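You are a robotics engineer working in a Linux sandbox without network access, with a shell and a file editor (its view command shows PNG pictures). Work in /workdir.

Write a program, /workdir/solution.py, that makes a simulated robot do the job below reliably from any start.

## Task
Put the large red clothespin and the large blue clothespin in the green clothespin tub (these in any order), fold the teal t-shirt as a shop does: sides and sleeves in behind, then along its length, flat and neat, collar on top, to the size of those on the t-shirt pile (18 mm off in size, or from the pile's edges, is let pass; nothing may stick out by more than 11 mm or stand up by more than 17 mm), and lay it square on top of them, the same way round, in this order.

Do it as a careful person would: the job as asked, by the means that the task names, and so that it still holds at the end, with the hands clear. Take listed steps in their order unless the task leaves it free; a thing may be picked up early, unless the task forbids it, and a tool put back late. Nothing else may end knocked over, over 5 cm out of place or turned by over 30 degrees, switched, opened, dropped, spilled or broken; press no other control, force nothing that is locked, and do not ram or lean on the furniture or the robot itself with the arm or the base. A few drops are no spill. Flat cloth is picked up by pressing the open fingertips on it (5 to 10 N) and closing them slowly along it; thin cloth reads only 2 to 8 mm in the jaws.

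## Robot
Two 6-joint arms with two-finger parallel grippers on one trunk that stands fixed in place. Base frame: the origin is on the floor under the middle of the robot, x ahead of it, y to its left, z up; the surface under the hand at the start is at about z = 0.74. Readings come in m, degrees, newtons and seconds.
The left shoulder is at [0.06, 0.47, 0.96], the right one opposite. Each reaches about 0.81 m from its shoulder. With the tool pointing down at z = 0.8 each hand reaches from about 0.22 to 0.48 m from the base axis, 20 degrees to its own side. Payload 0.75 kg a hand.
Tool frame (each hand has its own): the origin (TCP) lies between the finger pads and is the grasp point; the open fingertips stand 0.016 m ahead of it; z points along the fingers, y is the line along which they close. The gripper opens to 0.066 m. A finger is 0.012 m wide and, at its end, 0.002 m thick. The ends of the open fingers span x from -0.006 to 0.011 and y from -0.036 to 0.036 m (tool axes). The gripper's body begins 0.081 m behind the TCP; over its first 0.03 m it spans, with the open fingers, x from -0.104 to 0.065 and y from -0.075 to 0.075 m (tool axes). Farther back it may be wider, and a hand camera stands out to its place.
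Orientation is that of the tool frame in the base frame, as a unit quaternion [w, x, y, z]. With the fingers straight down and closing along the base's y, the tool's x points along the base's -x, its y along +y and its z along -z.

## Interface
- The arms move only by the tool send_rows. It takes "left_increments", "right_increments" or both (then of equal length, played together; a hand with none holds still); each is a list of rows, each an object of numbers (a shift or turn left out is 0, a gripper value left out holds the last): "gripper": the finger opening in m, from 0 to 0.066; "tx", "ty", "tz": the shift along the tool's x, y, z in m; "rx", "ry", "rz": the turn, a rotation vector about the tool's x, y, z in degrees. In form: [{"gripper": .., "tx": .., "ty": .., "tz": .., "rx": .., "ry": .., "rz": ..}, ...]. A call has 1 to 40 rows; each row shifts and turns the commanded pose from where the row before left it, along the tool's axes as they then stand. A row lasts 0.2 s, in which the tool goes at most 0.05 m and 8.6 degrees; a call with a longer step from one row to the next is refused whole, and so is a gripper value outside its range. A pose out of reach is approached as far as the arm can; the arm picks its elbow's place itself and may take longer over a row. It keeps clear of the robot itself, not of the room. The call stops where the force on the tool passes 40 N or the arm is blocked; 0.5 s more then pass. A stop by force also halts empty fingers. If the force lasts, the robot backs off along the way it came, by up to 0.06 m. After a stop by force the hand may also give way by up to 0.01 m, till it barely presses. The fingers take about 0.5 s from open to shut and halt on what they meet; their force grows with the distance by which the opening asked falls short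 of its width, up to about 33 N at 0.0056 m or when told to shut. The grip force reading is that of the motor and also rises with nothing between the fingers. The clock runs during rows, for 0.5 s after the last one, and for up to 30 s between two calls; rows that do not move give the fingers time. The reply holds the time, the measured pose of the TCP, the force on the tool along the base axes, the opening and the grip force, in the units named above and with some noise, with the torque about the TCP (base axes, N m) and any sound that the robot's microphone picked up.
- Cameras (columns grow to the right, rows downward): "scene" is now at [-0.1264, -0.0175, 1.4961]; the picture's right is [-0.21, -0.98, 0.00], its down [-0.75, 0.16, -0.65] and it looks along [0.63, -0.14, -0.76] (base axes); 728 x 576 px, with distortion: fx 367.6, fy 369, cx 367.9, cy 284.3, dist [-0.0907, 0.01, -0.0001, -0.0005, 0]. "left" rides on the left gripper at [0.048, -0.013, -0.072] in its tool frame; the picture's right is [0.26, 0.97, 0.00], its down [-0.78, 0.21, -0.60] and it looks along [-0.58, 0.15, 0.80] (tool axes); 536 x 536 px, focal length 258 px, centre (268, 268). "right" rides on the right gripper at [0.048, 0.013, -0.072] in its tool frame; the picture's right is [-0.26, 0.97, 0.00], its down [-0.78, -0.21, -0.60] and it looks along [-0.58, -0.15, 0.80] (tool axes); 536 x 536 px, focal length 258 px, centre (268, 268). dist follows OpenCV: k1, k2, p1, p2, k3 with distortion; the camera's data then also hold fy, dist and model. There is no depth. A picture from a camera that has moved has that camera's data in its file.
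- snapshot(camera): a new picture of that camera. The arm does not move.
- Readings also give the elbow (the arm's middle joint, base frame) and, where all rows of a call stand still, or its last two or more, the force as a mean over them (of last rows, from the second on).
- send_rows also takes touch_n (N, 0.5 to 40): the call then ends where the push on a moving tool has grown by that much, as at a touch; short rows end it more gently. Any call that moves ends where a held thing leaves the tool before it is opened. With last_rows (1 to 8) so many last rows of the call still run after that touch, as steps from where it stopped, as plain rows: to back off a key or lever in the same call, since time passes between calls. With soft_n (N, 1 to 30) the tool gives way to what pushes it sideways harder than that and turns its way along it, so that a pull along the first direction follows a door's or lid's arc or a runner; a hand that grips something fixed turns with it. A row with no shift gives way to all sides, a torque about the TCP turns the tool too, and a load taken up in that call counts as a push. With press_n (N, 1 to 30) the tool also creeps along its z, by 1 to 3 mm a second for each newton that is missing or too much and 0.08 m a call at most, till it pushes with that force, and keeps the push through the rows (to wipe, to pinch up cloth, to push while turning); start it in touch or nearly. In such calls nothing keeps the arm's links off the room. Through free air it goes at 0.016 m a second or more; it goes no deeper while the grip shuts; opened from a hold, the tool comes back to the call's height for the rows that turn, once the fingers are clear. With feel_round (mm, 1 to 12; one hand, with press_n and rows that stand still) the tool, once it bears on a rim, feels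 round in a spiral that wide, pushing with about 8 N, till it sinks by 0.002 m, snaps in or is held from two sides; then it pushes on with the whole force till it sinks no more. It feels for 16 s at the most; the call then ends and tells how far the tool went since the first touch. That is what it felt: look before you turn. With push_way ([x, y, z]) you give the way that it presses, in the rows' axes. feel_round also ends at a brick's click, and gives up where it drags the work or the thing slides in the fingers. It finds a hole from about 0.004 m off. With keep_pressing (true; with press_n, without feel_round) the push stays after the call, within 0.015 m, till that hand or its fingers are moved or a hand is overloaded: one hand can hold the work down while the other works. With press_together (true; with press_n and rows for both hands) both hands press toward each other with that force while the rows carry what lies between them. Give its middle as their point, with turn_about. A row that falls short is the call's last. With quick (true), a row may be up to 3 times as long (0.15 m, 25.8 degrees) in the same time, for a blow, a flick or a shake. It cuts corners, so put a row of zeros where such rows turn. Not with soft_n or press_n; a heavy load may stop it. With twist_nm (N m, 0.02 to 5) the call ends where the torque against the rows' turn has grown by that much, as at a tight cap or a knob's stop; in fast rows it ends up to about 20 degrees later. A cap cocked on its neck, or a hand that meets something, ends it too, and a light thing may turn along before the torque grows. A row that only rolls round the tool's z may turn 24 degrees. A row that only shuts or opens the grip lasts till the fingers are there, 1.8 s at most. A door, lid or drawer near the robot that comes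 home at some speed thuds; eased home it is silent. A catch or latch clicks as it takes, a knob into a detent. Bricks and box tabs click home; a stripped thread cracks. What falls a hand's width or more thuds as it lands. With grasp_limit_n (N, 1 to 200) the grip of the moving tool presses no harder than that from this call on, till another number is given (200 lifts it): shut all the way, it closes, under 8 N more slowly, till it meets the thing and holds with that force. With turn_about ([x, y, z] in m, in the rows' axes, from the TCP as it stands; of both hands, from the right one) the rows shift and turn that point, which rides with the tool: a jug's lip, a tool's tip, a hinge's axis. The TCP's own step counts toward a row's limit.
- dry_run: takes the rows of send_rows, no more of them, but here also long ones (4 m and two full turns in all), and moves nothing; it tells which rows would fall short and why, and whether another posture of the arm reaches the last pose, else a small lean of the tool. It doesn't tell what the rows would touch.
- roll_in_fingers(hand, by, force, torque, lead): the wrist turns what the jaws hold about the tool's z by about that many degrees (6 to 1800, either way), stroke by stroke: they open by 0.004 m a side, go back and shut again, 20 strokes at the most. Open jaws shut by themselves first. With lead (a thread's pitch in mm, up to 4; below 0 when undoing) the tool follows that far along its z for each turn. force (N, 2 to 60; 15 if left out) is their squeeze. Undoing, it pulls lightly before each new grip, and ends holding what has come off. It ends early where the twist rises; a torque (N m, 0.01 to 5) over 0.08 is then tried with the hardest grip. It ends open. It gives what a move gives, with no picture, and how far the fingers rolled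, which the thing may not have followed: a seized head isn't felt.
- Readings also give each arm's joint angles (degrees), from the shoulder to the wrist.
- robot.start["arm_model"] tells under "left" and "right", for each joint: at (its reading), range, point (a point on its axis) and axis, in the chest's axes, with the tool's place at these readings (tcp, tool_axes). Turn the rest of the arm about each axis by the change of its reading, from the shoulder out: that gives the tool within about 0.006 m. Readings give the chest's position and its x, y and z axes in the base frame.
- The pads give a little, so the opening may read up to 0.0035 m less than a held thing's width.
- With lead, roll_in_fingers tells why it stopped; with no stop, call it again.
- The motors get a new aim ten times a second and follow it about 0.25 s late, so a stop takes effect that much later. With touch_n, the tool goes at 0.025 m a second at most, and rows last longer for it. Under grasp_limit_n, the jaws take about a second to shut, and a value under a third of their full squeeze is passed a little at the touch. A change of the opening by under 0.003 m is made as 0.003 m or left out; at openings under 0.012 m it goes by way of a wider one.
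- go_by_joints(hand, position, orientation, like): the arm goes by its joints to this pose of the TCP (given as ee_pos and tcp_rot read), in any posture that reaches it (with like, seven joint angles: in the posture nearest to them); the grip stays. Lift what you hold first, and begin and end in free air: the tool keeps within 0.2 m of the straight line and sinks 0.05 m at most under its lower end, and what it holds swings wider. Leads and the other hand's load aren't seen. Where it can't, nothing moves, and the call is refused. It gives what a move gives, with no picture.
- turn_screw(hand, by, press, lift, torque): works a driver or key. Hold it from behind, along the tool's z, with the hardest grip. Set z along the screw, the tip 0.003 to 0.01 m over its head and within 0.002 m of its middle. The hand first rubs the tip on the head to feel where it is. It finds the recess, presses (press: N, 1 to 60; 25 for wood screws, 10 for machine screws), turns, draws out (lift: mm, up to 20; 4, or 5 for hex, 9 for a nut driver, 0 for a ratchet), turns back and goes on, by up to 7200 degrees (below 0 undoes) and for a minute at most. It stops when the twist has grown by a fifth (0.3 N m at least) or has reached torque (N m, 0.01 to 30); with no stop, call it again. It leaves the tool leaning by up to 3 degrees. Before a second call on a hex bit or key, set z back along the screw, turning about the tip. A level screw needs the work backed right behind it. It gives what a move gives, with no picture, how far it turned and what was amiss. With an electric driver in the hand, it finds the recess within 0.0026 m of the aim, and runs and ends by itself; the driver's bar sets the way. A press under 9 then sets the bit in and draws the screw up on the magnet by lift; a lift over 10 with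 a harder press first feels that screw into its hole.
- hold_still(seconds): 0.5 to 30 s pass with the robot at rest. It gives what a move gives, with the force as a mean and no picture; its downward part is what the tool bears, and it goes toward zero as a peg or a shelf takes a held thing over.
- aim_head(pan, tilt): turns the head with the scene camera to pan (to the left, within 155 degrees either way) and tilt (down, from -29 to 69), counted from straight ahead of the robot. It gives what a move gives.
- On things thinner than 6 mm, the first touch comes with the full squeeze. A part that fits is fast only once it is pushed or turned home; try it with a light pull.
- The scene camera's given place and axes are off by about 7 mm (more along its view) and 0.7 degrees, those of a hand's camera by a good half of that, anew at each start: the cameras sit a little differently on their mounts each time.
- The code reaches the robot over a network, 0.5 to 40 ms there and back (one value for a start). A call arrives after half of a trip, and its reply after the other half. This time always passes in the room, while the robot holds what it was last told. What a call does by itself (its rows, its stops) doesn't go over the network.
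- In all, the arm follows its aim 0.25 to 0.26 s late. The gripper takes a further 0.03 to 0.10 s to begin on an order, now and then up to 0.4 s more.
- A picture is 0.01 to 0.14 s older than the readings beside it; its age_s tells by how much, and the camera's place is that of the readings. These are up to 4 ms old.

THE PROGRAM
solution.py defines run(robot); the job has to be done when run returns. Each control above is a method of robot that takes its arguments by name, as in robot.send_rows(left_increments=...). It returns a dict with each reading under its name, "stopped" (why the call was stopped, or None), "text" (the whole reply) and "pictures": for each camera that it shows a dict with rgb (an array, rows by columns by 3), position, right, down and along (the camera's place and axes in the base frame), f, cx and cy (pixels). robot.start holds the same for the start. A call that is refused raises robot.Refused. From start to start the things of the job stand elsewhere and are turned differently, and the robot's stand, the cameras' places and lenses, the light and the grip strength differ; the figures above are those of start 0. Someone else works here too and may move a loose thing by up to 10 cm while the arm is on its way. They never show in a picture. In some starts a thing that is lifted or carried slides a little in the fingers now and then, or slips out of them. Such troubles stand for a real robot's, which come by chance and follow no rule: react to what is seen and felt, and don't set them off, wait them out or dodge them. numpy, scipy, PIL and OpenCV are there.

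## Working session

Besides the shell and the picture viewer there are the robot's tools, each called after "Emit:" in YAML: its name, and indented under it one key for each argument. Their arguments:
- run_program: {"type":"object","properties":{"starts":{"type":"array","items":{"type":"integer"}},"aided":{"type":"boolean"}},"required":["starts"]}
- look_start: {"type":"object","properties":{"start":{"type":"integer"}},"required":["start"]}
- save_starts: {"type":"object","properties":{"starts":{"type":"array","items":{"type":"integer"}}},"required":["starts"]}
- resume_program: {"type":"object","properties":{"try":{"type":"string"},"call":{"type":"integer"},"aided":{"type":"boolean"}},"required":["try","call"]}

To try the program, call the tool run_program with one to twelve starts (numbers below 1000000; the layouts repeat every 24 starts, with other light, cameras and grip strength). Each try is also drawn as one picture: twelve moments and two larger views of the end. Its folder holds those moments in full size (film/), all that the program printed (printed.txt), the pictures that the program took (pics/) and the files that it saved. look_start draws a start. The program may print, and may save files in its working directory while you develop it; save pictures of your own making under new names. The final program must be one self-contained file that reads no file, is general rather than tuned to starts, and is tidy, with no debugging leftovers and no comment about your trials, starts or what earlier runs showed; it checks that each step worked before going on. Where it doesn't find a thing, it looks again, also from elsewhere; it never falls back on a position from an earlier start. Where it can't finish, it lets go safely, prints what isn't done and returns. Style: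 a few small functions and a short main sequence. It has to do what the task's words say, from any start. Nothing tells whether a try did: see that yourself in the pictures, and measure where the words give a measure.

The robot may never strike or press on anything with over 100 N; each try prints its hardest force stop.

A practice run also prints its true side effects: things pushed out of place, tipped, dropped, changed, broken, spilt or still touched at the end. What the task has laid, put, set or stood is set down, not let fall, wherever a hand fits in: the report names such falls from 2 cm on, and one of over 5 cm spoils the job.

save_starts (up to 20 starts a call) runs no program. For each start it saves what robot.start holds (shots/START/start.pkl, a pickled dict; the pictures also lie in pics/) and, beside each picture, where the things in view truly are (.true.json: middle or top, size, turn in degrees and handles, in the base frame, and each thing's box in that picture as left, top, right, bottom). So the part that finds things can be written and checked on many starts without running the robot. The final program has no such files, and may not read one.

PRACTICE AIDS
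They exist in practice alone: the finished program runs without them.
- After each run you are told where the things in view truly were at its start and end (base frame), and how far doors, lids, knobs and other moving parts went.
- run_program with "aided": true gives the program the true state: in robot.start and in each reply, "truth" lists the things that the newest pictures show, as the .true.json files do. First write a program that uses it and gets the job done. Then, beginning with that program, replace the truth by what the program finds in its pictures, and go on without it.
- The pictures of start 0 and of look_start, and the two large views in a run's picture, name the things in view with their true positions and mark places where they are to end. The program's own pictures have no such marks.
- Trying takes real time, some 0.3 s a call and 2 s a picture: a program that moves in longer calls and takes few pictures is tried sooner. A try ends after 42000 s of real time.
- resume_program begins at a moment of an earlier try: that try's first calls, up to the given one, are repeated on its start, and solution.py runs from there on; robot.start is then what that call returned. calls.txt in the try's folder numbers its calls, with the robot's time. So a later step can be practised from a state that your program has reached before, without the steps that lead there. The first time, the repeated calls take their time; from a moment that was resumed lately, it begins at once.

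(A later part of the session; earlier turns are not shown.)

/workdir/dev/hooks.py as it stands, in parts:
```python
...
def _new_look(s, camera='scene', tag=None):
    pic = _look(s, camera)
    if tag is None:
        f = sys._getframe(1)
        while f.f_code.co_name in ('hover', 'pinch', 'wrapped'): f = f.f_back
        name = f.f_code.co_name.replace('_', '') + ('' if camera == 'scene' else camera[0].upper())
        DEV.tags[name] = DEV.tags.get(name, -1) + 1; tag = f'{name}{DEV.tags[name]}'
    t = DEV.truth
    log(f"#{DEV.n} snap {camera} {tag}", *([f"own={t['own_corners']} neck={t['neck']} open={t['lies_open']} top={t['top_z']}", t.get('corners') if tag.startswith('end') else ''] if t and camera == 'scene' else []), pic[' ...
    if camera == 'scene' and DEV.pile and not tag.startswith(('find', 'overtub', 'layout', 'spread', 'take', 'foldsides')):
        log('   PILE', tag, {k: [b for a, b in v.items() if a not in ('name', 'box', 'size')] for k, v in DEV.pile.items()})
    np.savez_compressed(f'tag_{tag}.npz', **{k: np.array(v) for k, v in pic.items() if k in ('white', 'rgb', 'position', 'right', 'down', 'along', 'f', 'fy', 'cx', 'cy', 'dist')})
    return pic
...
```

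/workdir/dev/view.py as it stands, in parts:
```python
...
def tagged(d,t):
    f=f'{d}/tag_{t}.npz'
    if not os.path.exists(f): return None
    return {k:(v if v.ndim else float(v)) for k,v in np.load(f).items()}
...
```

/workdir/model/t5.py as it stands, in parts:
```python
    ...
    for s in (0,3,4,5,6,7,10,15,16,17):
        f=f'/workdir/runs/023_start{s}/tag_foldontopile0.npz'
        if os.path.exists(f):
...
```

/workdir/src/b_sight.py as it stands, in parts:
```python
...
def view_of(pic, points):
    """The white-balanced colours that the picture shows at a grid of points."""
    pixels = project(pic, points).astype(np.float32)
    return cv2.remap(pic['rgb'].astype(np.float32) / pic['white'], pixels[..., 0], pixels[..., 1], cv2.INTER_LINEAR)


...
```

```bash
cd /workdir; cat dev/pk.py dev/true.py dev/view.py; COLS=4 python3 dev/pk.py 025 all end1; python3 dev/true.py 025 end1; python3 /tmp/a.py 025
```

```text
"""pk.py run starts tags: packets in the pile's frame (last seen pile pose before the lay)"""
import sys,re; sys.path.insert(0,'/workdir/dev')
from view import *
import types
S=types.ModuleType('S'); exec(''.join(open(f'/workdir/src/{f}.py').read() for f in ('a_geometry','b_sight')),S.__dict__)
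run=sys.argv[1]; starts=sys.argv[2].split(','); tags=sys.argv[3].split(','); res=float(os.environ.get('RES',0.0014)); half=int(0.165/res)
if starts==['all']: starts=sorted([d.split('start')[-1] for d in glob.glob(f'/workdir/runs/{run}_start*')],key=int)
ims=[]
for s in starts:
    d=f'/workdir/runs/{run}_start{s}'; log=open(d+'/log.txt').read()
    if '>> lay_on_pile' not in log: continue
    for t in tags:
        p=tagged(d,t); im=np.zeros((2*half+1,2*half+1,3),np.uint8)
        if p is not None:
            i=log.index(f'snap scene {t} '); c,yaw=eval(re.findall(r'<< box (.*)',log[:i])[-1]); m=re.search(r'top=(\S+)',log[i:log.index('\n',i)])
            g=S.square(half,res); pts=S.at(c,0.795)-g[...,:1]*S.unit(yaw)-g[...,1:2]*S.unit(yaw+90)
            im=np.clip(S.view_of(p,pts)*250,0,255).astype(np.uint8)[:,:,::-1].copy()
            a,b=int(0.122/res),int(0.1075/res)
            for y in (-a,a): im[half+y,half-b:half+b:4]=(255,0,255)
            for x in (-b,b): im[half-a:half+a:4,half+x]=(255,0,255)
            cv2.putText(im,f'{s} {t} {m and m[1]}',(2,13),0,0.45,(0,0,200),1,cv2.LINE_AA)
        ims.append(im)
cols=int(os.environ.get('COLS',0)) or len(tags)
while len(ims)%cols: ims.append(np.zeros_like(ims[0]))
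cv2.imwrite('/tmp/m.png',np.vstack([np.hstack(ims[k:k+cols]) for k in range(0,len(ims),cols)]))
"""true.py run tag..: the packet's true corners in the orange shirt's true frame"""
import sys,re,glob,numpy as np
run=sys.argv[1]
U=lambda a:np.array([np.cos(np.radians(a)),np.sin(np.radians(a))])
for tag in sys.argv[2:]:
  rows=[]
  for s in sorted([int(d.split('start')[-1]) for d in glob.glob(f'/workdir/runs/{run}_start*')]):
    L=open(f'/workdir/runs/{run}_start{s}/log.txt').read()
    m=re.search(rf'snap scene {tag} own=(\[\[.*?\]\]) neck=(\[.*?\]) open=\S+ top=(\S+) (\[\[.*?\]\])',L)
    if not m: continue
    P=eval(re.search(rf'PILE {tag} (.*)',L)[1]); c=np.array(P['orange'][0][:2]); a=P['orange'][1]+90
    F=lambda p:np.round((np.array(p)[...,:2]-c)@np.c_[U(a),U(a+90)]*1000).astype(int)
    b=eval(re.findall(r'<< box (.*)',L[:m.start()])[-1])
    k=F(eval(m[4])); k=k[np.argsort(np.arctan2(k[:,1],k[:,0]))]
    print(tag,s,'corners',k.tolist(),'hem',F(eval(m[1]))[:2].tolist(),'neck',F(eval(m[2])),'top',m[3],'| seen',F(b[0]),round(b[1]-a,1),'yellow',F(P['yellow'][0]) if 'yellow' in P else '')
"""view.py run starts tags [x0 x1 y0 y1 res z]: top views of tagged pictures, one row a start"""
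import sys, glob, os; sys.path.insert(0,'/workdir/dev')
from cam import *
def tagged(d,t):
    f=f'{d}/tag_{t}.npz'
    if not os.path.exists(f): return None
    return {k:(v if v.ndim else float(v)) for k,v in np.load(f).items()}
def panel(d,t,box):
    x0,x1,y0,y1,res,z=box; raw=t.startswith('@'); p=tagged(d,t.lstrip('@'))
    H,W=len(np.arange(x1,x0,-res)),len(np.arange(y1,y0,-res))
    if p is None: return np.zeros((H,W,3),np.uint8)
    if raw:
        im=p['rgb']
        if im.shape[1]>600: im=im[20:450,150:650]
        im=cv2.resize(im,(W,H),interpolation=cv2.INTER_AREA)
    else:
        im=ortho(p,z,x0,x1,y0,y1,res)
        for x in np.arange(-1,1.01,0.1):
            r=int(round((x1-x)/res)); c=int(round((y1-x)/res))
            if 0<=r<H: im[r,::6]=(255,0,255)
            if 0<=c<W: im[::6,c]=(255,0,255)
    im=im.copy(); cv2.putText(im,d.split('start')[-1]+' '+t,(3,13),0,0.45,(0,0,0),1,cv2.LINE_AA)
    return im[:,:,::-1]
if __name__=='__main__':
    run=sys.argv[1]; starts=sys.argv[2].split(','); tags=sys.argv[3].split(',')
    box=[0.2,0.8,-0.33,0.33,0.0025,0.745]; cols=int(os.environ.get('COLS',0))
    for k,v in enumerate(sys.argv[4:]): box[k]=float(v)
    if starts==['all']: starts=sorted([d.split('start')[-1] for d in glob.glob(f'/workdir/runs/{run}_start*')],key=int)
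    ims=[panel(f'/workdir/runs/{run}_start{s}',t,box) for s in starts for t in tags]
    cols=cols or len(tags)
    while len(ims)%cols: ims.append(np.zeros_like(ims[0]))
    cv2.imwrite('/tmp/m.png',np.vstack([np.hstack(ims[k:k+cols]) for k in range(0,len(ims),cols)]))
end1 0 corners [[-123, -72], [86, -111], [121, 76], [-111, 91]] hem [[109, 34], [107, -35]] neck [94 -2] top 0.821 | seen [-5  2] 1.1 yellow [ 8 -3]
end1 1 corners [[-127, -73], [79, -107], [77, 107], [-110, 115]] hem [[65, 49], [102, 14]] neck [ 98 -19] top 0.822 | seen [-13  -1] 0.8 yellow [12  3]
end1 3 corners [[-121, -96], [79, -104], [109, 89], [-121, 101]] hem [[107, 40], [117, 1]] neck [ 89 -14] top 0.818 | seen [-5  7] 1.0 yellow [12 -2]
end1 4 corners [[-129, -78], [94, -93], [99, 115], [-120, 96]] hem [[110, 67], [89, -34]] neck [93  9] top 0.812 | seen [-6  5] -0.0 yellow [11 -1]
end1 5 corners [[-133, -70], [67, -103], [124, 88], [-97, 106]] hem [[118, 52], [109, -1]] neck [ 84 -40] top 0.817 | seen [-11   5] 0.2 yellow [9 0]
end1 6 corners [[-128, -87], [69, -121], [87, 123], [-127, 102]] hem [[89, 62], [118, -29]] neck [ 93 -32] top 0.811 | seen [-5  7] 0.7 yellow [11  3]
end1 7 corners [[-131, -66], [102, -78], [93, 101], [-115, 99]] hem [[114, 54], [98, -37]] neck [ 96 -24] top 0.819 | seen [-14   2] 0.0 yellow [9 3]
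end1 10 corners [[-130, -75], [74, -115], [85, 98], [-109, 90]] hem [[84, 22], [108, -45]] neck [ 96 -30] top 0.818 | seen [-12   3] -0.2 yellow [11  1]
end1 15 corners [[-120, -94], [109, -89], [64, 112], [-130, 77]] hem [[74, 26], [116, -58]] neck [ 94 -12] top 0.814 | seen [-6  0] 1.1 yellow [13  2]
end1 16 corners [[-128, -100], [90, -107], [112, 114], [-111, 97]] hem [[120, 84], [124, -23]] neck [ 86 -50] top 0.812 | seen [-3  5] 0.4 yellow [11 -3]
end1 17 corners [[-127, -85], [93, -99], [89, 104], [-116, 106]] hem [[69, 63], [124, -7]] neck [ 88 -45] top 0.817 | seen [-3  1] 0.9 yellow [10  4]
end1 23 corners [[-150, -86], [49, -101], [70, 109], [-151, 103]] hem [[77, 79], [53, -4]] neck [ 59 -15] top 0.812 | seen [-4  6] 0.4 yellow [ 9 -5]
025 0 span 84 du(l-r) 7.0 roll [ 2. -1.] nips 1 w 0.0065 0.0082 skew 18 neck -2 hem [-15. -29.] u [116. 114.] 102 w later 0.0049 0.0046
025 1 span 82 du(l-r) 4.8 roll [ 1. -0.] nips 1 w 0.0062 0.0058 skew -27 neck -32 hem [-19.   8.] u [ 65. 112.] 111 w later 0.005 0.0055
025 3 span 236 du(l-r) -376.5 roll [ 1. 14.] nips 2 w 0.0062 0.0055 skew -17 neck -2 hem [ 3. 28.] u [119. 135.] 110 w later 0.0057 0.0055
025 4 span 108 du(l-r) 5.4 roll [ 1. -1.] nips 1 w 0.0062 0.0067 skew -7 neck 3 hem [ 38. -16.] u [119.  96.] 100 w later 0.0048 0.0062
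025 5 span 83 du(l-r) 2.3 roll [-0. -1.] nips 1 w 0.009 0.0055 skew -73 neck -57 hem [21. 10.] u [128. 123.] 93 w later 0.0042 0.009
025 6 span 238 du(l-r) -380.1 roll [ 3. 11.] nips 3 w 0.0103 0.03 skew -32 neck -36 hem [  6. -15.] u [107. 132.] 116 w later 0.0065 0.066
025 7 span 102 du(l-r) 3.8 roll [ 1. -1.] nips 1 w 0.0059 0.0073 skew -45 neck -22 hem [32. 14.] u [130. 116.] 115 w later 0.0057 0.0065
025 10 span 108 du(l-r) 9.9 roll [ 2. -1.] nips 1 w 0.0058 0.0075 skew -4 neck -29 hem [-13. -37.] u [ 94. 121.] 113 w later 0.0037 0.0068
025 15 span 85 du(l-r) 8.4 roll [ 2. -0.] nips 1 w 0.0072 0.0061 skew 17 neck 5 hem [  4. -27.] u [ 96. 104.] 103 w later 0.0049 0.0057
025 16 span 81 du(l-r) 4.1 roll [ 1. -1.] nips 1 w 0.0072 0.0078 skew -79 neck -41 hem [44. 32.] u [137. 145.] 113 w later 0.0061 0.0061
025 17 span 85 du(l-r) 4.2 roll [ 2. -1.] nips 1 w 0.0062 0.0059 skew -15 neck -30 hem [-12. -19.] u [ 87. 135.] 106 w later 0.0059 0.0059
025 23 span 86 du(l-r) 4.7 roll [ 1. -4.] nips 1 w 0.0061 0.0064 skew -35 neck -17 hem [ 7. 29.] u [128.  91.] 107 w later 0.0058 0.0061
```

View /tmp/m.png

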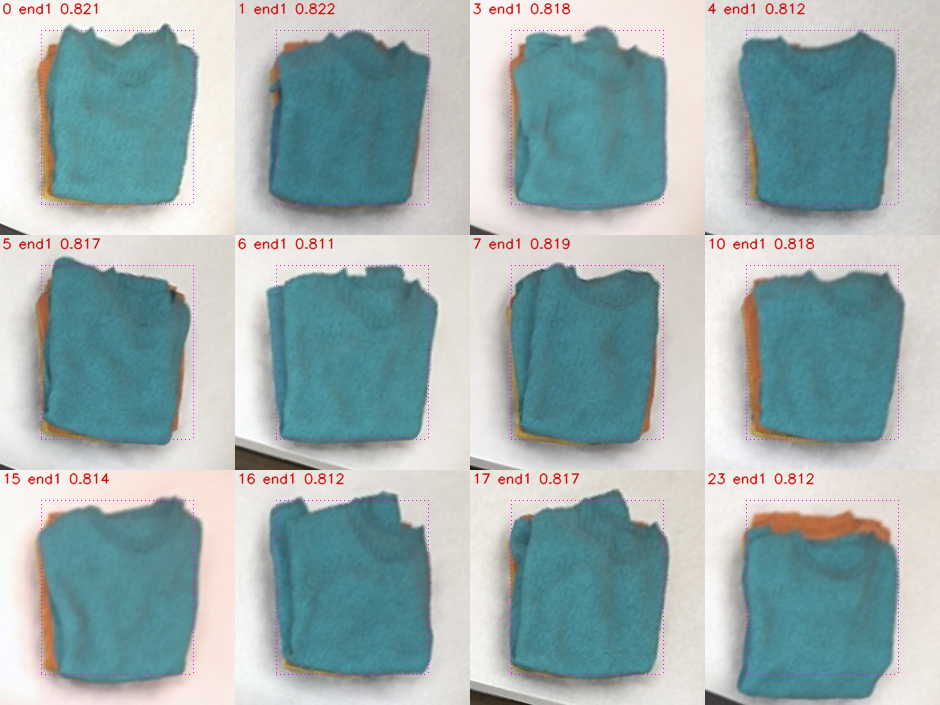

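```bash
cd /workdir; for r in 020 021 022 023 024 025; do d=$(ls -d runs/${r}_start* | head -1); echo $r $(ls -d runs/${r}_start* | wc -l) $(ls $d | grep tag_ | sed 's/tag_//;s/.npz//' | tr '\n' ' '); done; cat model/mh.py | head -120; grep -v '!!\|PILE' runs/025_start16/log.txt | sed -n '/>> fold_sides/,$p' | cut -c1-230 | head -80
```

```text
020 12 Mhang Ml0 Mprel Mprer Mr0 Mr1 Mr2 Mup R Z0l Z0prel Z0prer Z0r end endr flat hang hangb heap laid0 lay1 over0 p0 p1 start stretch strip
021 12 closeinL0 closeinL1 closeinL2 closeinL3 closeinL4 closeinL5 closeinL6 closeinL7 closeinL8 closeinL9 find0 find1 find2 find3 find4 find5 find6 find7 find8 find9 init0 seepile0 stowpinL0
022 8 find0 find1 find2 find3 find4 find5 find6 find7 find8 init0 overtubL0 overtubL1 overtubL2 overtubL3 seepile0 stowpinL0 stowpinL1 takepinL0 takepinL1 takepinL2 takepinL3
023 12 end0 find0 find1 find2 find3 find4 find5 find6 find7 find8 foldontopile0 foldsidesL0 foldsidesR0 init0 laybyhemL0 laybyhemR0 laybysideL0 laybysideR0 layout0 layout1 layout2 layout3 overtub0 overtub1 overtub2 overtub3 seepile0 seepile1 seepile2 seepile3 seepile4 seepile5 side0 spread0 spreadL0 spreadR0 stowpinL0 stowpinL1 takemiddleL0 takemiddleR0 takepinL0 takepinL1 takepinL2 takepinL3
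024 12 end0 find0 find1 find2 find3 find4 find5 find6 find7 find8 foldontopile0 init0 laybyhemL0 laybyhemR0 laybysideL0 laybysideR0 layout0 layout1 layout2 layout3 m22_13 m22_13b m22_22 m22_4 m38_13 m8_13 overtub0 overtub1 overtub2 overtub3 seepile0 seepile1 seepile2 seepile3 seepile4 seepile5 side0 spreadL0 stowpinL0 stowpinL1 takefarfoldL0 takefarfoldR0 takepinL0 takepinL1 takepinL2 takepinL3 taketrailing0 taketrailingR0 zarc zbest zfree znear zold zpull
025 12 end0 end1 find0 find1 find2 find3 find4 find5 find6 find7 find8 foldontopile0 foldsides0 init0 laybyhemL0 laybyhemR0 laybysideL0 laybysideR0 layonpile0 layout0 layout1 layout2 layout3 overtub0 overtub1 overtub2 overtub3 pat0 pat1 pulled seepile0 seepile1 seepile2 seepile3 seepile4 seepile5 sideL0 sideL1 sideR0 sideR1 spreadL0 stowpinL0 stowpinL1 takefarfoldL0 takefarfoldR0 takepinL0 takepinL1 takepinL2 takepinL3 taketrailing0 taketrailingR0
"""M-hang in a plain frame: strip along +x, hem at x = 0.3, middle line y = 0."""
from hands import *
S.strain=lambda *a:-1
def hp(h,p,out,pitch=0,twist=0):
    R=Rot.from_euler('xyz',[-SIDE[h]*out,-pitch,twist],degrees=True)*rot(pose_at(p,-90*SIDE[h]))
    q=S.pose_from(h,p-R.apply(S.FINGERTIPS),R); q[3]=S.near_angle(q[3],-90*SIDE[h],360); return q
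two=lambda v: dict(zip(HANDS,v if isinstance(v,(tuple,list)) else (v,v)))
BASE=dict(ph=0,half=0.102,inset=0.036,lean=38,bite=0.06,du=0,twist=0,roll=14,wider=0.014,p0=30,p1=30,tilt=0,pause=2,along=0.25,upper=0.247,slack=0,lift=0.015)
def strip(ph,half):
    setup(**PHYS[ph]); f=f'/tmp/strip_{ph}_{half}.npy'
    if os.path.exists(f): put(np.load(f))
    else: ideal_strip([0.3,0],0,half); advance(40); np.save(f,get())
def grab(A,k):
    o=outline(); m=o[:,0].max()-k['upper']; lo,hi=S.ends(o,at([m,0],0),90,0); I,L,U,W=(two(k[n]) for n in ('inset','lean','du','twist'))
    Ps={h:hp(h,np.array([m+U[h],e,0.74]),L[h],0,W[h]) for h,e in (('right',lo+I['right']),('left',hi-I['left']))}
    A.play(leg({h:S.landed(p,k['bite'],0.8) for h,p in Ps.items()},k['bite'])); S.nip(A,Ps,k['bite'],0.0056)
    return {h:S.tips(A.aim[h]) for h in HANDS},(lo+hi)/2
def fold(A,T,mid,k,shots=None):
    L,R=two(k['lean']),two(k['roll']); x=(T['left'][0]+T['right'][0])/2
    def hold(xx,z,part=1,pitch=0,step=0.03): return leg({h:hp(h,np.array([xx,T[h][1]+SIDE[h]*k['wider']*part/2,0.74+z+SIDE[h]*k['tilt']/2*part]),L[h]+R[h]*part,pitch) for h in HANDS},step=step)
    A.play(hold(x,0.08,0.5,step=0.02),hold(x,0.3,1,k['p0']),leg(HANDS,rows=k['pause']))
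    if shots is not None: shots+=[draw(get(),np.array([x,0,0.18]),az,el,(260,260),0.0013,'',A.marks()) for az,el in ((0,40),(90,10))]
    c=np.array([x+0.122-k['along'],mid,0]); pile(c,0); s=k['along']-0.255
    over=lambda al,hh,f,step=0.022: hold(c[0]+al+s*(1-f)-0.122,0.041+hh,1,k['p0']+(k['p1']-k['p0'])*f,step)
    A.play(over(0.255,0.24,0),over(0.235,0.205-k['slack'],0.1),over(0.17,0.15-k['slack'],0.4),over(0.1,0.085-k['slack'],0.8),over(0.045,0.04,1),over(0.022,k['lift'],1,0.015))
    A.play(leg(HANDS,0.024,rows=3),leg(HANDS,rows=2)); return c
def trial(var,shots=None):
    k={**BASE,**var}; strip(k['ph'],k['half']); A=Model(); T,mid=grab(A,k); c=fold(A,T,mid,k,shots); return c,judge(c)
def show(cases,cols=8,hang=False):
    def job(var):
        ims=[]; c,r=trial(var,ims if hang else None); print(var,js(r),flush=True); return ims+views(c,str(var).replace("'",''))[:1+hang]
    sheet(sum(batch(job,cases),[]),cols)
>> fold_sides [{'left': 0.57, 'near': 0.285, 'strip': [0.405, 0.14, 0.0], 'y': 0.0}, 'pic']
<< hem_angle [-90, 0.004]
<< fold_lines [[0.424, 0.224, 0.0], -90.055, [0.435, -0.25, 0.0]]
>> pinch ['pic', {'left': [0.511, 0.212, 0.0], 'right': [0.529, -0.215, 0.0]}, {'left': -90.055, 'right': 89.945}, 0.003]
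#70 t=131.5 r=708 l [0.511 0.21  0.786] [-89   0  -1] err=[1 0 3] F=[-1.2, 0.8, 2.1] w=0.0412
#70 t=131.5 r=708 r [ 0.528 -0.212  0.786] [89  0  0] err=[-1  1  3] F=[-4.4, -3.4, 2.1] w=0.0409
#71 snap left takefarfoldL0 
<< offset [0.001, 0.004, -0.0]
#72 snap right takefarfoldR0 
<< offset [0.004, -0.004, -0.0]
#73 t=133.8 r=733 l [0.518 0.208 0.756] [-90   1  -1] err=[ 7 -6 15] F=[0.4, 0.4, 13.8] w=0.0035
#73 t=133.8 r=733 r [ 0.538 -0.21   0.757] [90  1  1] err=[ 5  7 15] F=[-7.2, -3.7, 13.3] w=0.0038
<< pinch {'left': [0.511, 0.216, 0.0], 'right': [0.533, -0.219, 0.0]}
#74 t=135.4 r=752 l [0.479 0.222 0.888] [-90  -1   0] err=[ -3  -2 -12] F=[3.6, -2.9, -4.6] w=0.0032
#74 t=135.4 r=752 r [ 0.482 -0.222  0.893] [90 -1  0] err=[ 0  4 -7] F=[10.4, 6.0, -0.8] w=0.0038
#75 t=143.9 r=850 l [0.384 0.364 0.804] [-80   0  -1] err=[-61 -15  36] F=[-5.3, 0.1, 1.7] w=0.0032
#75 t=143.9 r=850 r [ 0.468 -0.068  0.804] [100   0   0] err=[-62  -4  36] F=[-12.3, -9.9, 1.9] w=0.0038
#76 t=145.2 r=869 l [0.44  0.371 0.769] [-80   0  -1] err=[-5 -7  1] F=[-6.5, 0.0, 2.3] w=0.0032
#76 t=145.2 r=869 r [ 0.525 -0.058  0.768] [100   7   6] err=[-5  6  0] F=[-13.5, -10.6, 3.3] w=0.0038
#77 snap scene foldsides0 own=[[0.393, 0.371, 0.742], [0.322, 0.357, 0.742], [0.478, 0.029, 0.743], [0.38, -0.023, 0.745]] neck=[0.459, -0.097, 0.742] open=0.5 top=0.768  [ 0.018 -0.003  0.   ]
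   edges fold_sides [[-93, 100], [-90, 102]]
#78 t=146.8 r=890 l [0.441 0.373 0.769] [-80   0  -1] err=[-4 -5 -2] F=[-4.1, -0.2, 0.9] w=0.0217
#78 t=146.8 r=890 r [ 0.528 -0.059  0.768] [100   7   6] err=[-2  5 -3] F=[3.7, 4.6, 0.0] w=0.0215
#79 t=150.3 r=903 l [0.327 0.497 0.992] [ 0 -1 -1] err=[-3 -3 -8] F=[3.4, 0.2, -1.9] w=0.0217
#79 t=150.3 r=903 r [ 0.331 -0.497  0.996] [0 0 1] err=[ 1  3 -3] F=[5.5, -0.5, 1.0] w=0.0215
#80 snap scene foldontopile0 own=[[0.393, 0.371, 0.742], [0.322, 0.358, 0.742], [0.479, 0.031, 0.744], [0.379, -0.02, 0.745]] neck=[0.458, -0.091, 0.742] open=0.51 top=0.765  [ 0.018 -0.003  0.   ]
   edges strip_of [[-95, 95], [-95, 94]]
<< strip_of ['[..]', -77.137, [0.409, 0.125, 0.0]]
#81 t=152.3 r=905 r [ 0.599 -0.598  1.111] [ 0 22 -4] err=[-1  2 -9] F=[-13.3, 4.3, -7.1] w=0.0215
#82 snap scene seepile1 own=[[0.393, 0.371, 0.742], [0.322, 0.358, 0.742], [0.479, 0.031, 0.744], [0.379, -0.02, 0.745]] neck=[0.458, -0.091, 0.742] open=0.51 top=0.765  [ 0.018 -0.003  0.   ]
<< box [[0.38, -0.531, 0.0], 6.009]
>> push_pile [[[0.38, -0.531, 0.0], 6.009], [[0.403, -0.357, 0.0], -20.588], 15]
#83 t=161.0 r=915 r [ 0.328 -0.481  0.872] [70  4 15] err=[-4  6 -6] F=[-0.5, 0.9, -4.8] w=0.066
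#84 t=163.4 r=916 r [ 0.598 -0.601  1.113] [ 0 22 -4] err=[-2 -1 -7] F=[-12.9, 2.6, -7.3] w=0.066
#85 snap scene seepile2 own=[[0.393, 0.371, 0.742], [0.322, 0.358, 0.742], [0.479, 0.031, 0.744], [0.379, -0.02, 0.745]] neck=[0.458, -0.091, 0.742] open=0.51 top=0.765  [ 0.018 -0.003  0.   ]
<< box [[0.395, -0.348, 0.0], -16.699]
>> push_pile [[[0.395, -0.348, 0.0], -16.699], [[0.41, -0.212, 0.0], 14], 15]
#86 t=171.4 r=931 r [ 0.461 -0.345  0.869] [104  -5  15] err=[-5  4 -9] F=[-1.2, 0.3, -3.6] w=0.066
#87 t=174.7 r=933 r [ 0.6   -0.599  1.113] [ 0 22 -4] err=[ 0  1 -7] F=[-13.7, 3.9, -7.8] w=0.066
#88 snap scene seepile3 own=[[0.393, 0.371, 0.742], [0.322, 0.358, 0.742], [0.479, 0.031, 0.744], [0.379, -0.02, 0.745]] neck=[0.458, -0.091, 0.742] open=0.51 top=0.765  [ 0.018 -0.003  0.   ]
<< box [[0.412, -0.214, 0.0], 14.381]
>> lay_on_pile [['[..]', -77.137, [0.409, 0.125, 0.0]], [[0.412, -0.214, 0.0], 14.381]]
>> take_middle [-77.137, [0.409, 0.125, 0.0]]
#89 t=180.2 r=937 l [0.456 0.14  0.789] [-166  -31   -8] err=[1 0 3] F=[-9.8, 5.1, 3.2] w=0.0597
#89 t=180.2 r=937 r [0.358 0.108 0.786] [13 37  8] err=[ 1 -2  0] F=[-4.1, -14.9, 3.6] w=0.06
#90 t=182.9 r=974 l [0.457 0.135 0.754] [-167  -31   -8] err=[ 3 -5  9] F=[5.4, -1.8, 8.1] w=0.0072
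#90 t=182.9 r=974 r [0.362 0.117 0.766] [13 39 10] err=[ 6  7 18] F=[3.4, 7.2, 8.1] w=0.0078
#91 t=187.8 r=1055 l [ 0.455 -0.009  1.068] [-97  25 -45] err=[-4 -6 -3] F=[3.7, -3.9, 2.4] w=0.0064
#91 t=187.8 r=1055 r [ 0.462 -0.112  1.069] [109  14  55] err=[-8  5 -1] F=[-6.4, -1.0, -1.3] w=0.0064
#92 t=193.6 r=1151 l [ 0.308 -0.184  0.826] [-81  22 -40] err=[ 3 -2  4] F=[-1.1, 5.6, 3.3] w=0.0061
#92 t=193.6 r=1151 r [ 0.332 -0.287  0.822] [110  -2  48] err=[-1  4  1] F=[4.8, 2.5, -5.0] w=0.0061
#93 snap scene layonpile0 own=[[0.524, -0.099, 0.775], [0.553, -0.179, 0.781], [0.421, -0.183, 0.79], [0.463, -0.267, 0.802]] neck=[0.532, -0.226, 0.793] open=0.27 top=0.832  [ 0.018 -0.003  0.   ]
   edges lay_on_pile [[-108, 126], [-105, 123]]
#94 t=195.9 r=1193 l [ 0.442 -0.155  0.982] [-92  33 -48] err=[ -8  -6 -19] F=[1.7, -6.1, -3.2] w=0.0061
#94 t=195.9 r=1193 r [ 0.473 -0.258  0.996] [123   1  65] err=[-7  6 -3] F=[-8.7, 2.9, -0.8] w=0.0061
#95 t=201.2 r=1290 l [ 0.312 -0.188  0.825] [-81  22 -39] err=[4 0 3] F=[-1.7, 10.1, 2.3] w=0.0049
#95 t=201.2 r=1290 r [ 0.335 -0.292  0.821] [111  -2  49] err=[0 5 0] F=[5.5, 2.3, -4.8] w=0.0061
#96 snap scene layonpile1 own=[[0.524, -0.099, 0.774], [0.555, -0.188, 0.773], [0.423, -0.189, 0.791], [0.476, -0.253, 0.804]] neck=[0.535, -0.23, 0.793] open=0.28 top=0.83  [ 0.018 -0.003  0.   ]
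   edges lay_on_pile [[-108, 124], [-103, 125]]
#97 t=203.5 r=1336 l [ 0.445 -0.161  0.989] [-92  33 -48] err=[ -6  -6 -11] F=[-3.6, 3.6, -1.6] w=0.0049
#97 t=203.5 r=1336 r [ 0.474 -0.265  0.998] [123   1  65] err=[-7  5 -2] F=[-8.0, 1.0, -1.5] w=0.0061
#98 t=208.8 r=1438 l [ 0.314 -0.196  0.826] [-81  22 -39] err=[ 5 -1  4] F=[-2.3, 11.1, 3.6] w=0.0046
#98 t=208.8 r=1438 r [ 0.336 -0.299  0.822] [110  -2  49] err=[-1  5  1] F=[6.0, 1.5, -5.1] w=0.0052
#99 snap scene layonpile2 own=[[0.526, -0.108, 0.777], [0.558, -0.196, 0.781], [0.427, -0.199, 0.79], [0.498, -0.222, 0.794]] neck=[0.534, -0.234, 0.793] open=0.27 top=0.83  [ 0.018 -0.003  0.   ]
   edges lay_on_pile [[-101, 113], [-93, 114]]
   edges lay_on_pile [[-72, 129], [-72, 121], [-72, 107]]
#100 t=210.1 r=1467 l [ 0.293 -0.201  0.82 ] [-81  23 -39] err=[10 -2  4] F=[4.5, -7.4, 1.7] w=0.0046
#100 t=210.1 r=1467 r [ 0.315 -0.305  0.817] [110  -4  48] err=[-1  8  0] F=[3.7, 3.6, -5.1] w=0.0052
HANG {'asides': {'left': 0.041, 'right': -0.039}, 'outs': {'left': 32.0, 'right': 38.0}, 'roll': 22, 'wider': 0.013}
#101 snap scene pulled own=[[0.512, -0.108, 0.789], [0.543, -0.208, 0.79], [0.409, -0.206, 0.79], [0.478, -0.23, 0.793]] neck=[0.514, -0.243, 0.795] open=0.28 top=0.824  [ 0.018 -0.003  0.   ]
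PACKET pulled R [ -75 -103 -105 -103  -96] L [  8  32  46 114 113] near [ 33  27 -92 -95 -91] far [120 107 122 127  84]
#102 t=217.1 r=1606 l [ 0.278 -0.175  0.832] [-81  22 -37] err=[  6   3 -16] F=[4.2, -13.1, -4.2] w=0.0299
#102 t=217.1 r=1606 r [ 0.315 -0.334  0.845] [109  -4  48] err=[-4  5 -2] F=[-1.1, 0.5, -5.1] w=0.0299
#103 t=221.2 r=1615 l [0.326 0.496 0.996] [ 0  0 -1] err=[-4 -4 -4] F=[-4.1, -1.9, -3.0] w=0.0299
#103 t=221.2 r=1615 r [ 0.328 -0.497  0.993] [ 1 -1  1] err=[-2  3 -7] F=[-0.7, 0.1, -3.7] w=0.0299
#104 snap scene end0 own=[[0.512, -0.108, 0.789], [0.543, -0.209, 0.791], [0.409, -0.205, 0.79], [0.478, -0.231, 0.793]] neck=[0.514, -0.243, 0.794] open=0.3 top=0.816 [[0.288, -0.15, 0.801], [0.321, -0.341, 0.803], [0.531, -0.297
PACKET end0 R [-111 -106 -104 -102  -95] L [ 88 102 107 114 114] near [-100 -106 -113 -110 -109] far [120 107 122 127  83]
#105 t=225.2 r=1619 l [0.339 0.075 0.785] [-75   7 -27] err=[ 2 -2  7] F=[0.6, -0.2, 3.9] w=0.0638
#105 t=225.2 r=1619 r [ 0.488 -0.5    0.78 ] [105  -7  28] err=[1 5 2] F=[1.3, -0.7, 2.7] w=0.066
#106 snap left sideL0 
```

```bash
cd /workdir; ls -d runs/023_start*; COLS=6 python3 dev/view.py 023 all @takemiddleL0,@takemiddleR0 0 0.6 0 0.6 0.002; grep -v '!!\|PILE' runs/023_start16/log.txt | grep -A8 '>> take_middle' | cut -c1-200
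```

```text
runs/023_start0
runs/023_start1
runs/023_start10
runs/023_start15
runs/023_start16
runs/023_start17
runs/023_start23
runs/023_start3
runs/023_start4
runs/023_start5
runs/023_start6
runs/023_start7
>> take_middle ['pic']
<< strip_of ['[..]', -78.488, [0.392, 0.12, 0.0]]
#85 t=168.2 r=1097 r [0.317 0.104 0.782] [17 19  5] err=[ 0 -1 -1] F=[-6.4, -16.4, 2.8] w=0.0629
#86 snap right takemiddleR0 
<< offset [-0.0, -0.001, -0.0]
#87 t=170.9 r=1144 r [0.337 0.113 0.765] [16 26  8] err=[ 5  6 15] F=[-0.9, -1.1, 9.4] w=0.0078
#88 t=172.2 r=1176 r [0.329 0.109 0.769] [11 49 10] err=[2 3 5] F=[1.2, 2.0, 3.2] w=0.0075
#89 t=177.6 r=1295 l [0.465 0.133 0.786] [-168  -13   -3] err=[ 2 -1  4] F=[1.2, 0.1, 1.7] w=0.0615
#90 snap left takemiddleL0 
```

View /tmp/m.png

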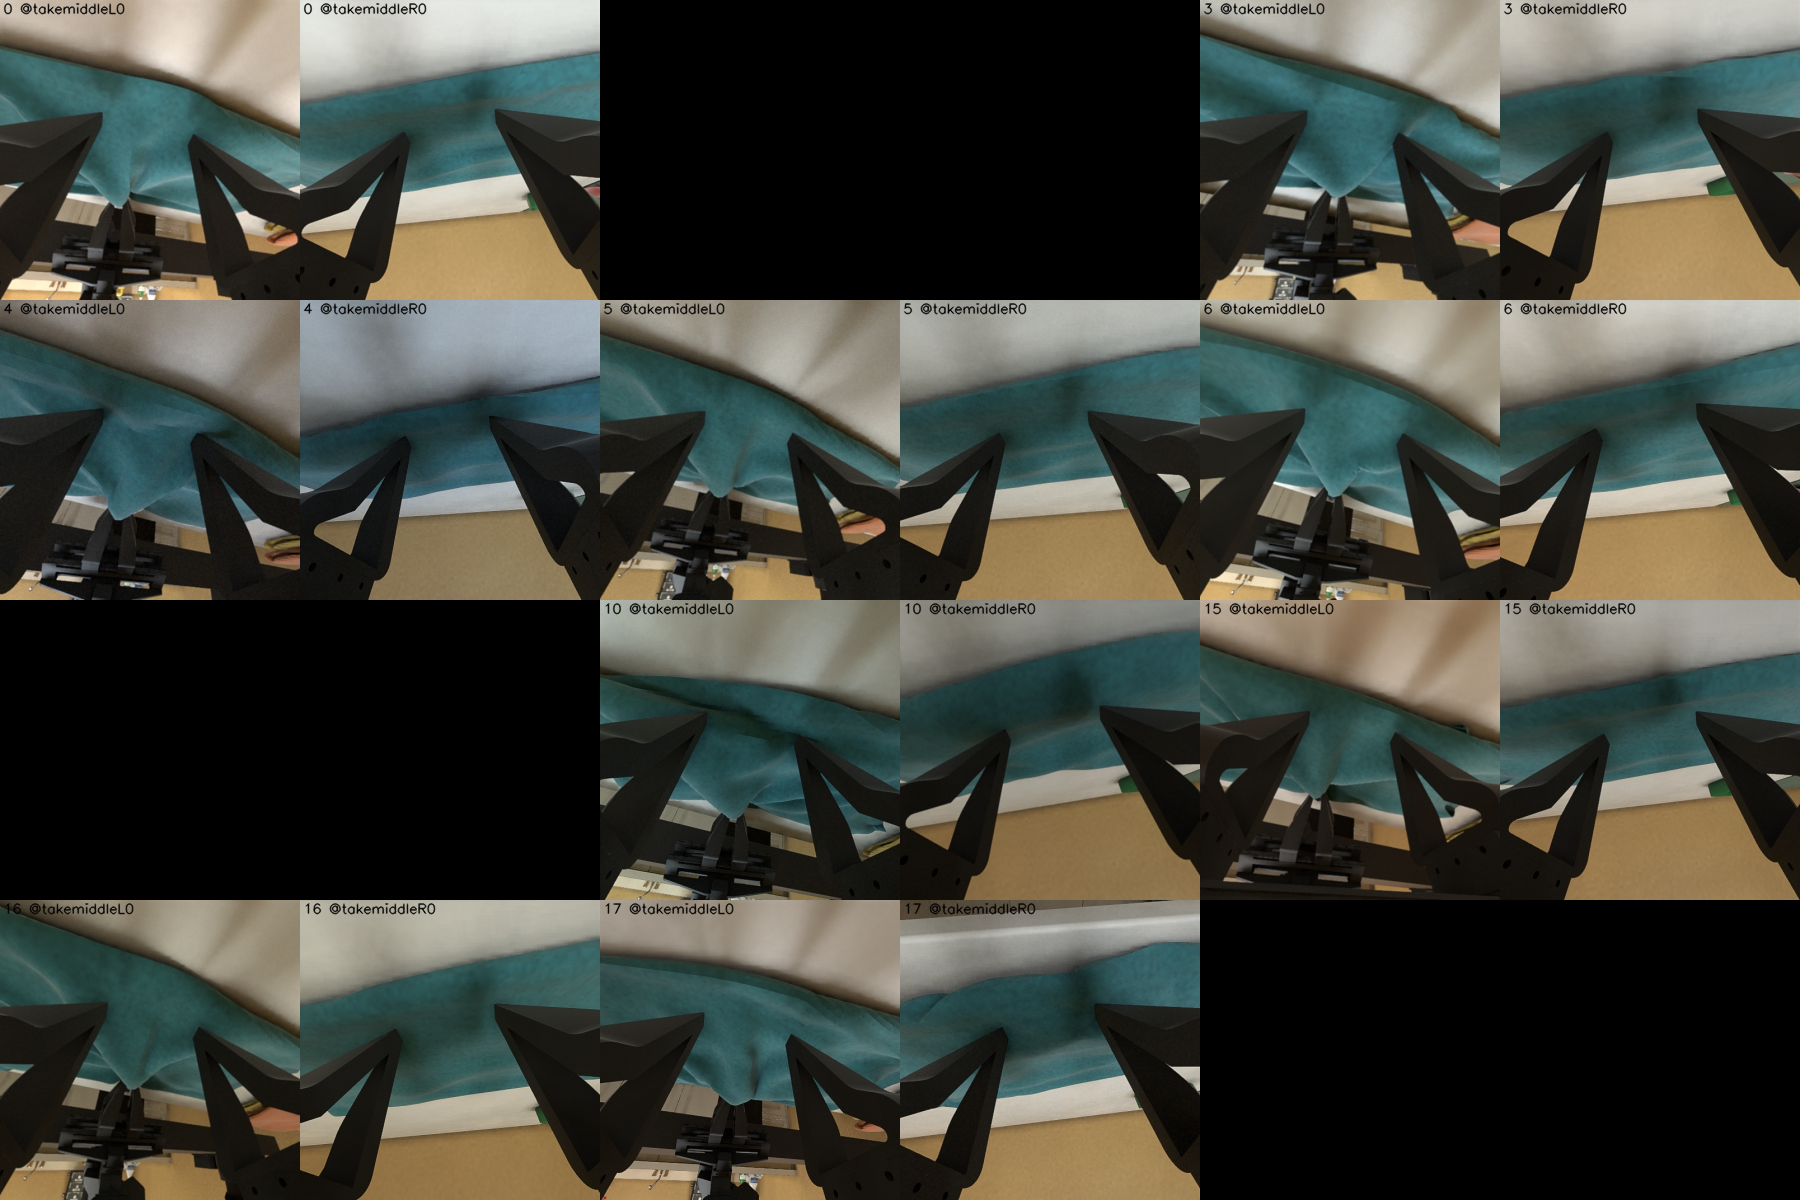

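```bash
cd /workdir; cat > /tmp/tilt.py <<'E'
import sys; sys.path.insert(0,'/workdir/dev')
from view import *
import types
S=types.ModuleType('S'); exec(''.join(open(f'/workdir/src/{f}.py').read() for f in ('a_geometry','b_sight')),S.__dict__)
def pano(p,sign):
    # vertical plane 1 m ahead (sign=+1) or behind
    t=np.arange(-1.2,1.2,0.004); z=np.arange(0.4,-0.8,-0.004)
    pts=p['position']+np.stack([np.full((len(z),len(t)),sign*1.0),*np.meshgrid(-sign*t,z)],-1)
    return S.view_of(p,pts),t,z
if __name__=='__main__':
    ims=[]
    for s in (0,3,4,5,6,10,15,16,17):
        for h,sg in (('L',-1),('R',1)):
            p=tagged(f'/workdir/runs/023_start{s}',f'takemiddle{h}0'); v,t,z=pano(p,sg)
            im=np.clip(v*220,0,255).astype(np.uint8)[:,:,::-1].copy(); im[100,::5]=(255,0,255); im[150,::5]=(255,0,255)
            cv2.putText(im,f'{s}{h}',(3,13),0,0.5,(0,0,255),1); ims.append(im[30:220])
    cv2.imwrite('/tmp/m.png',np.vstack([np.hstack(ims[k:k+2]) for k in range(0,len(ims),2)]))
E
python3 /tmp/tilt.py
```

```text
(no output)
```

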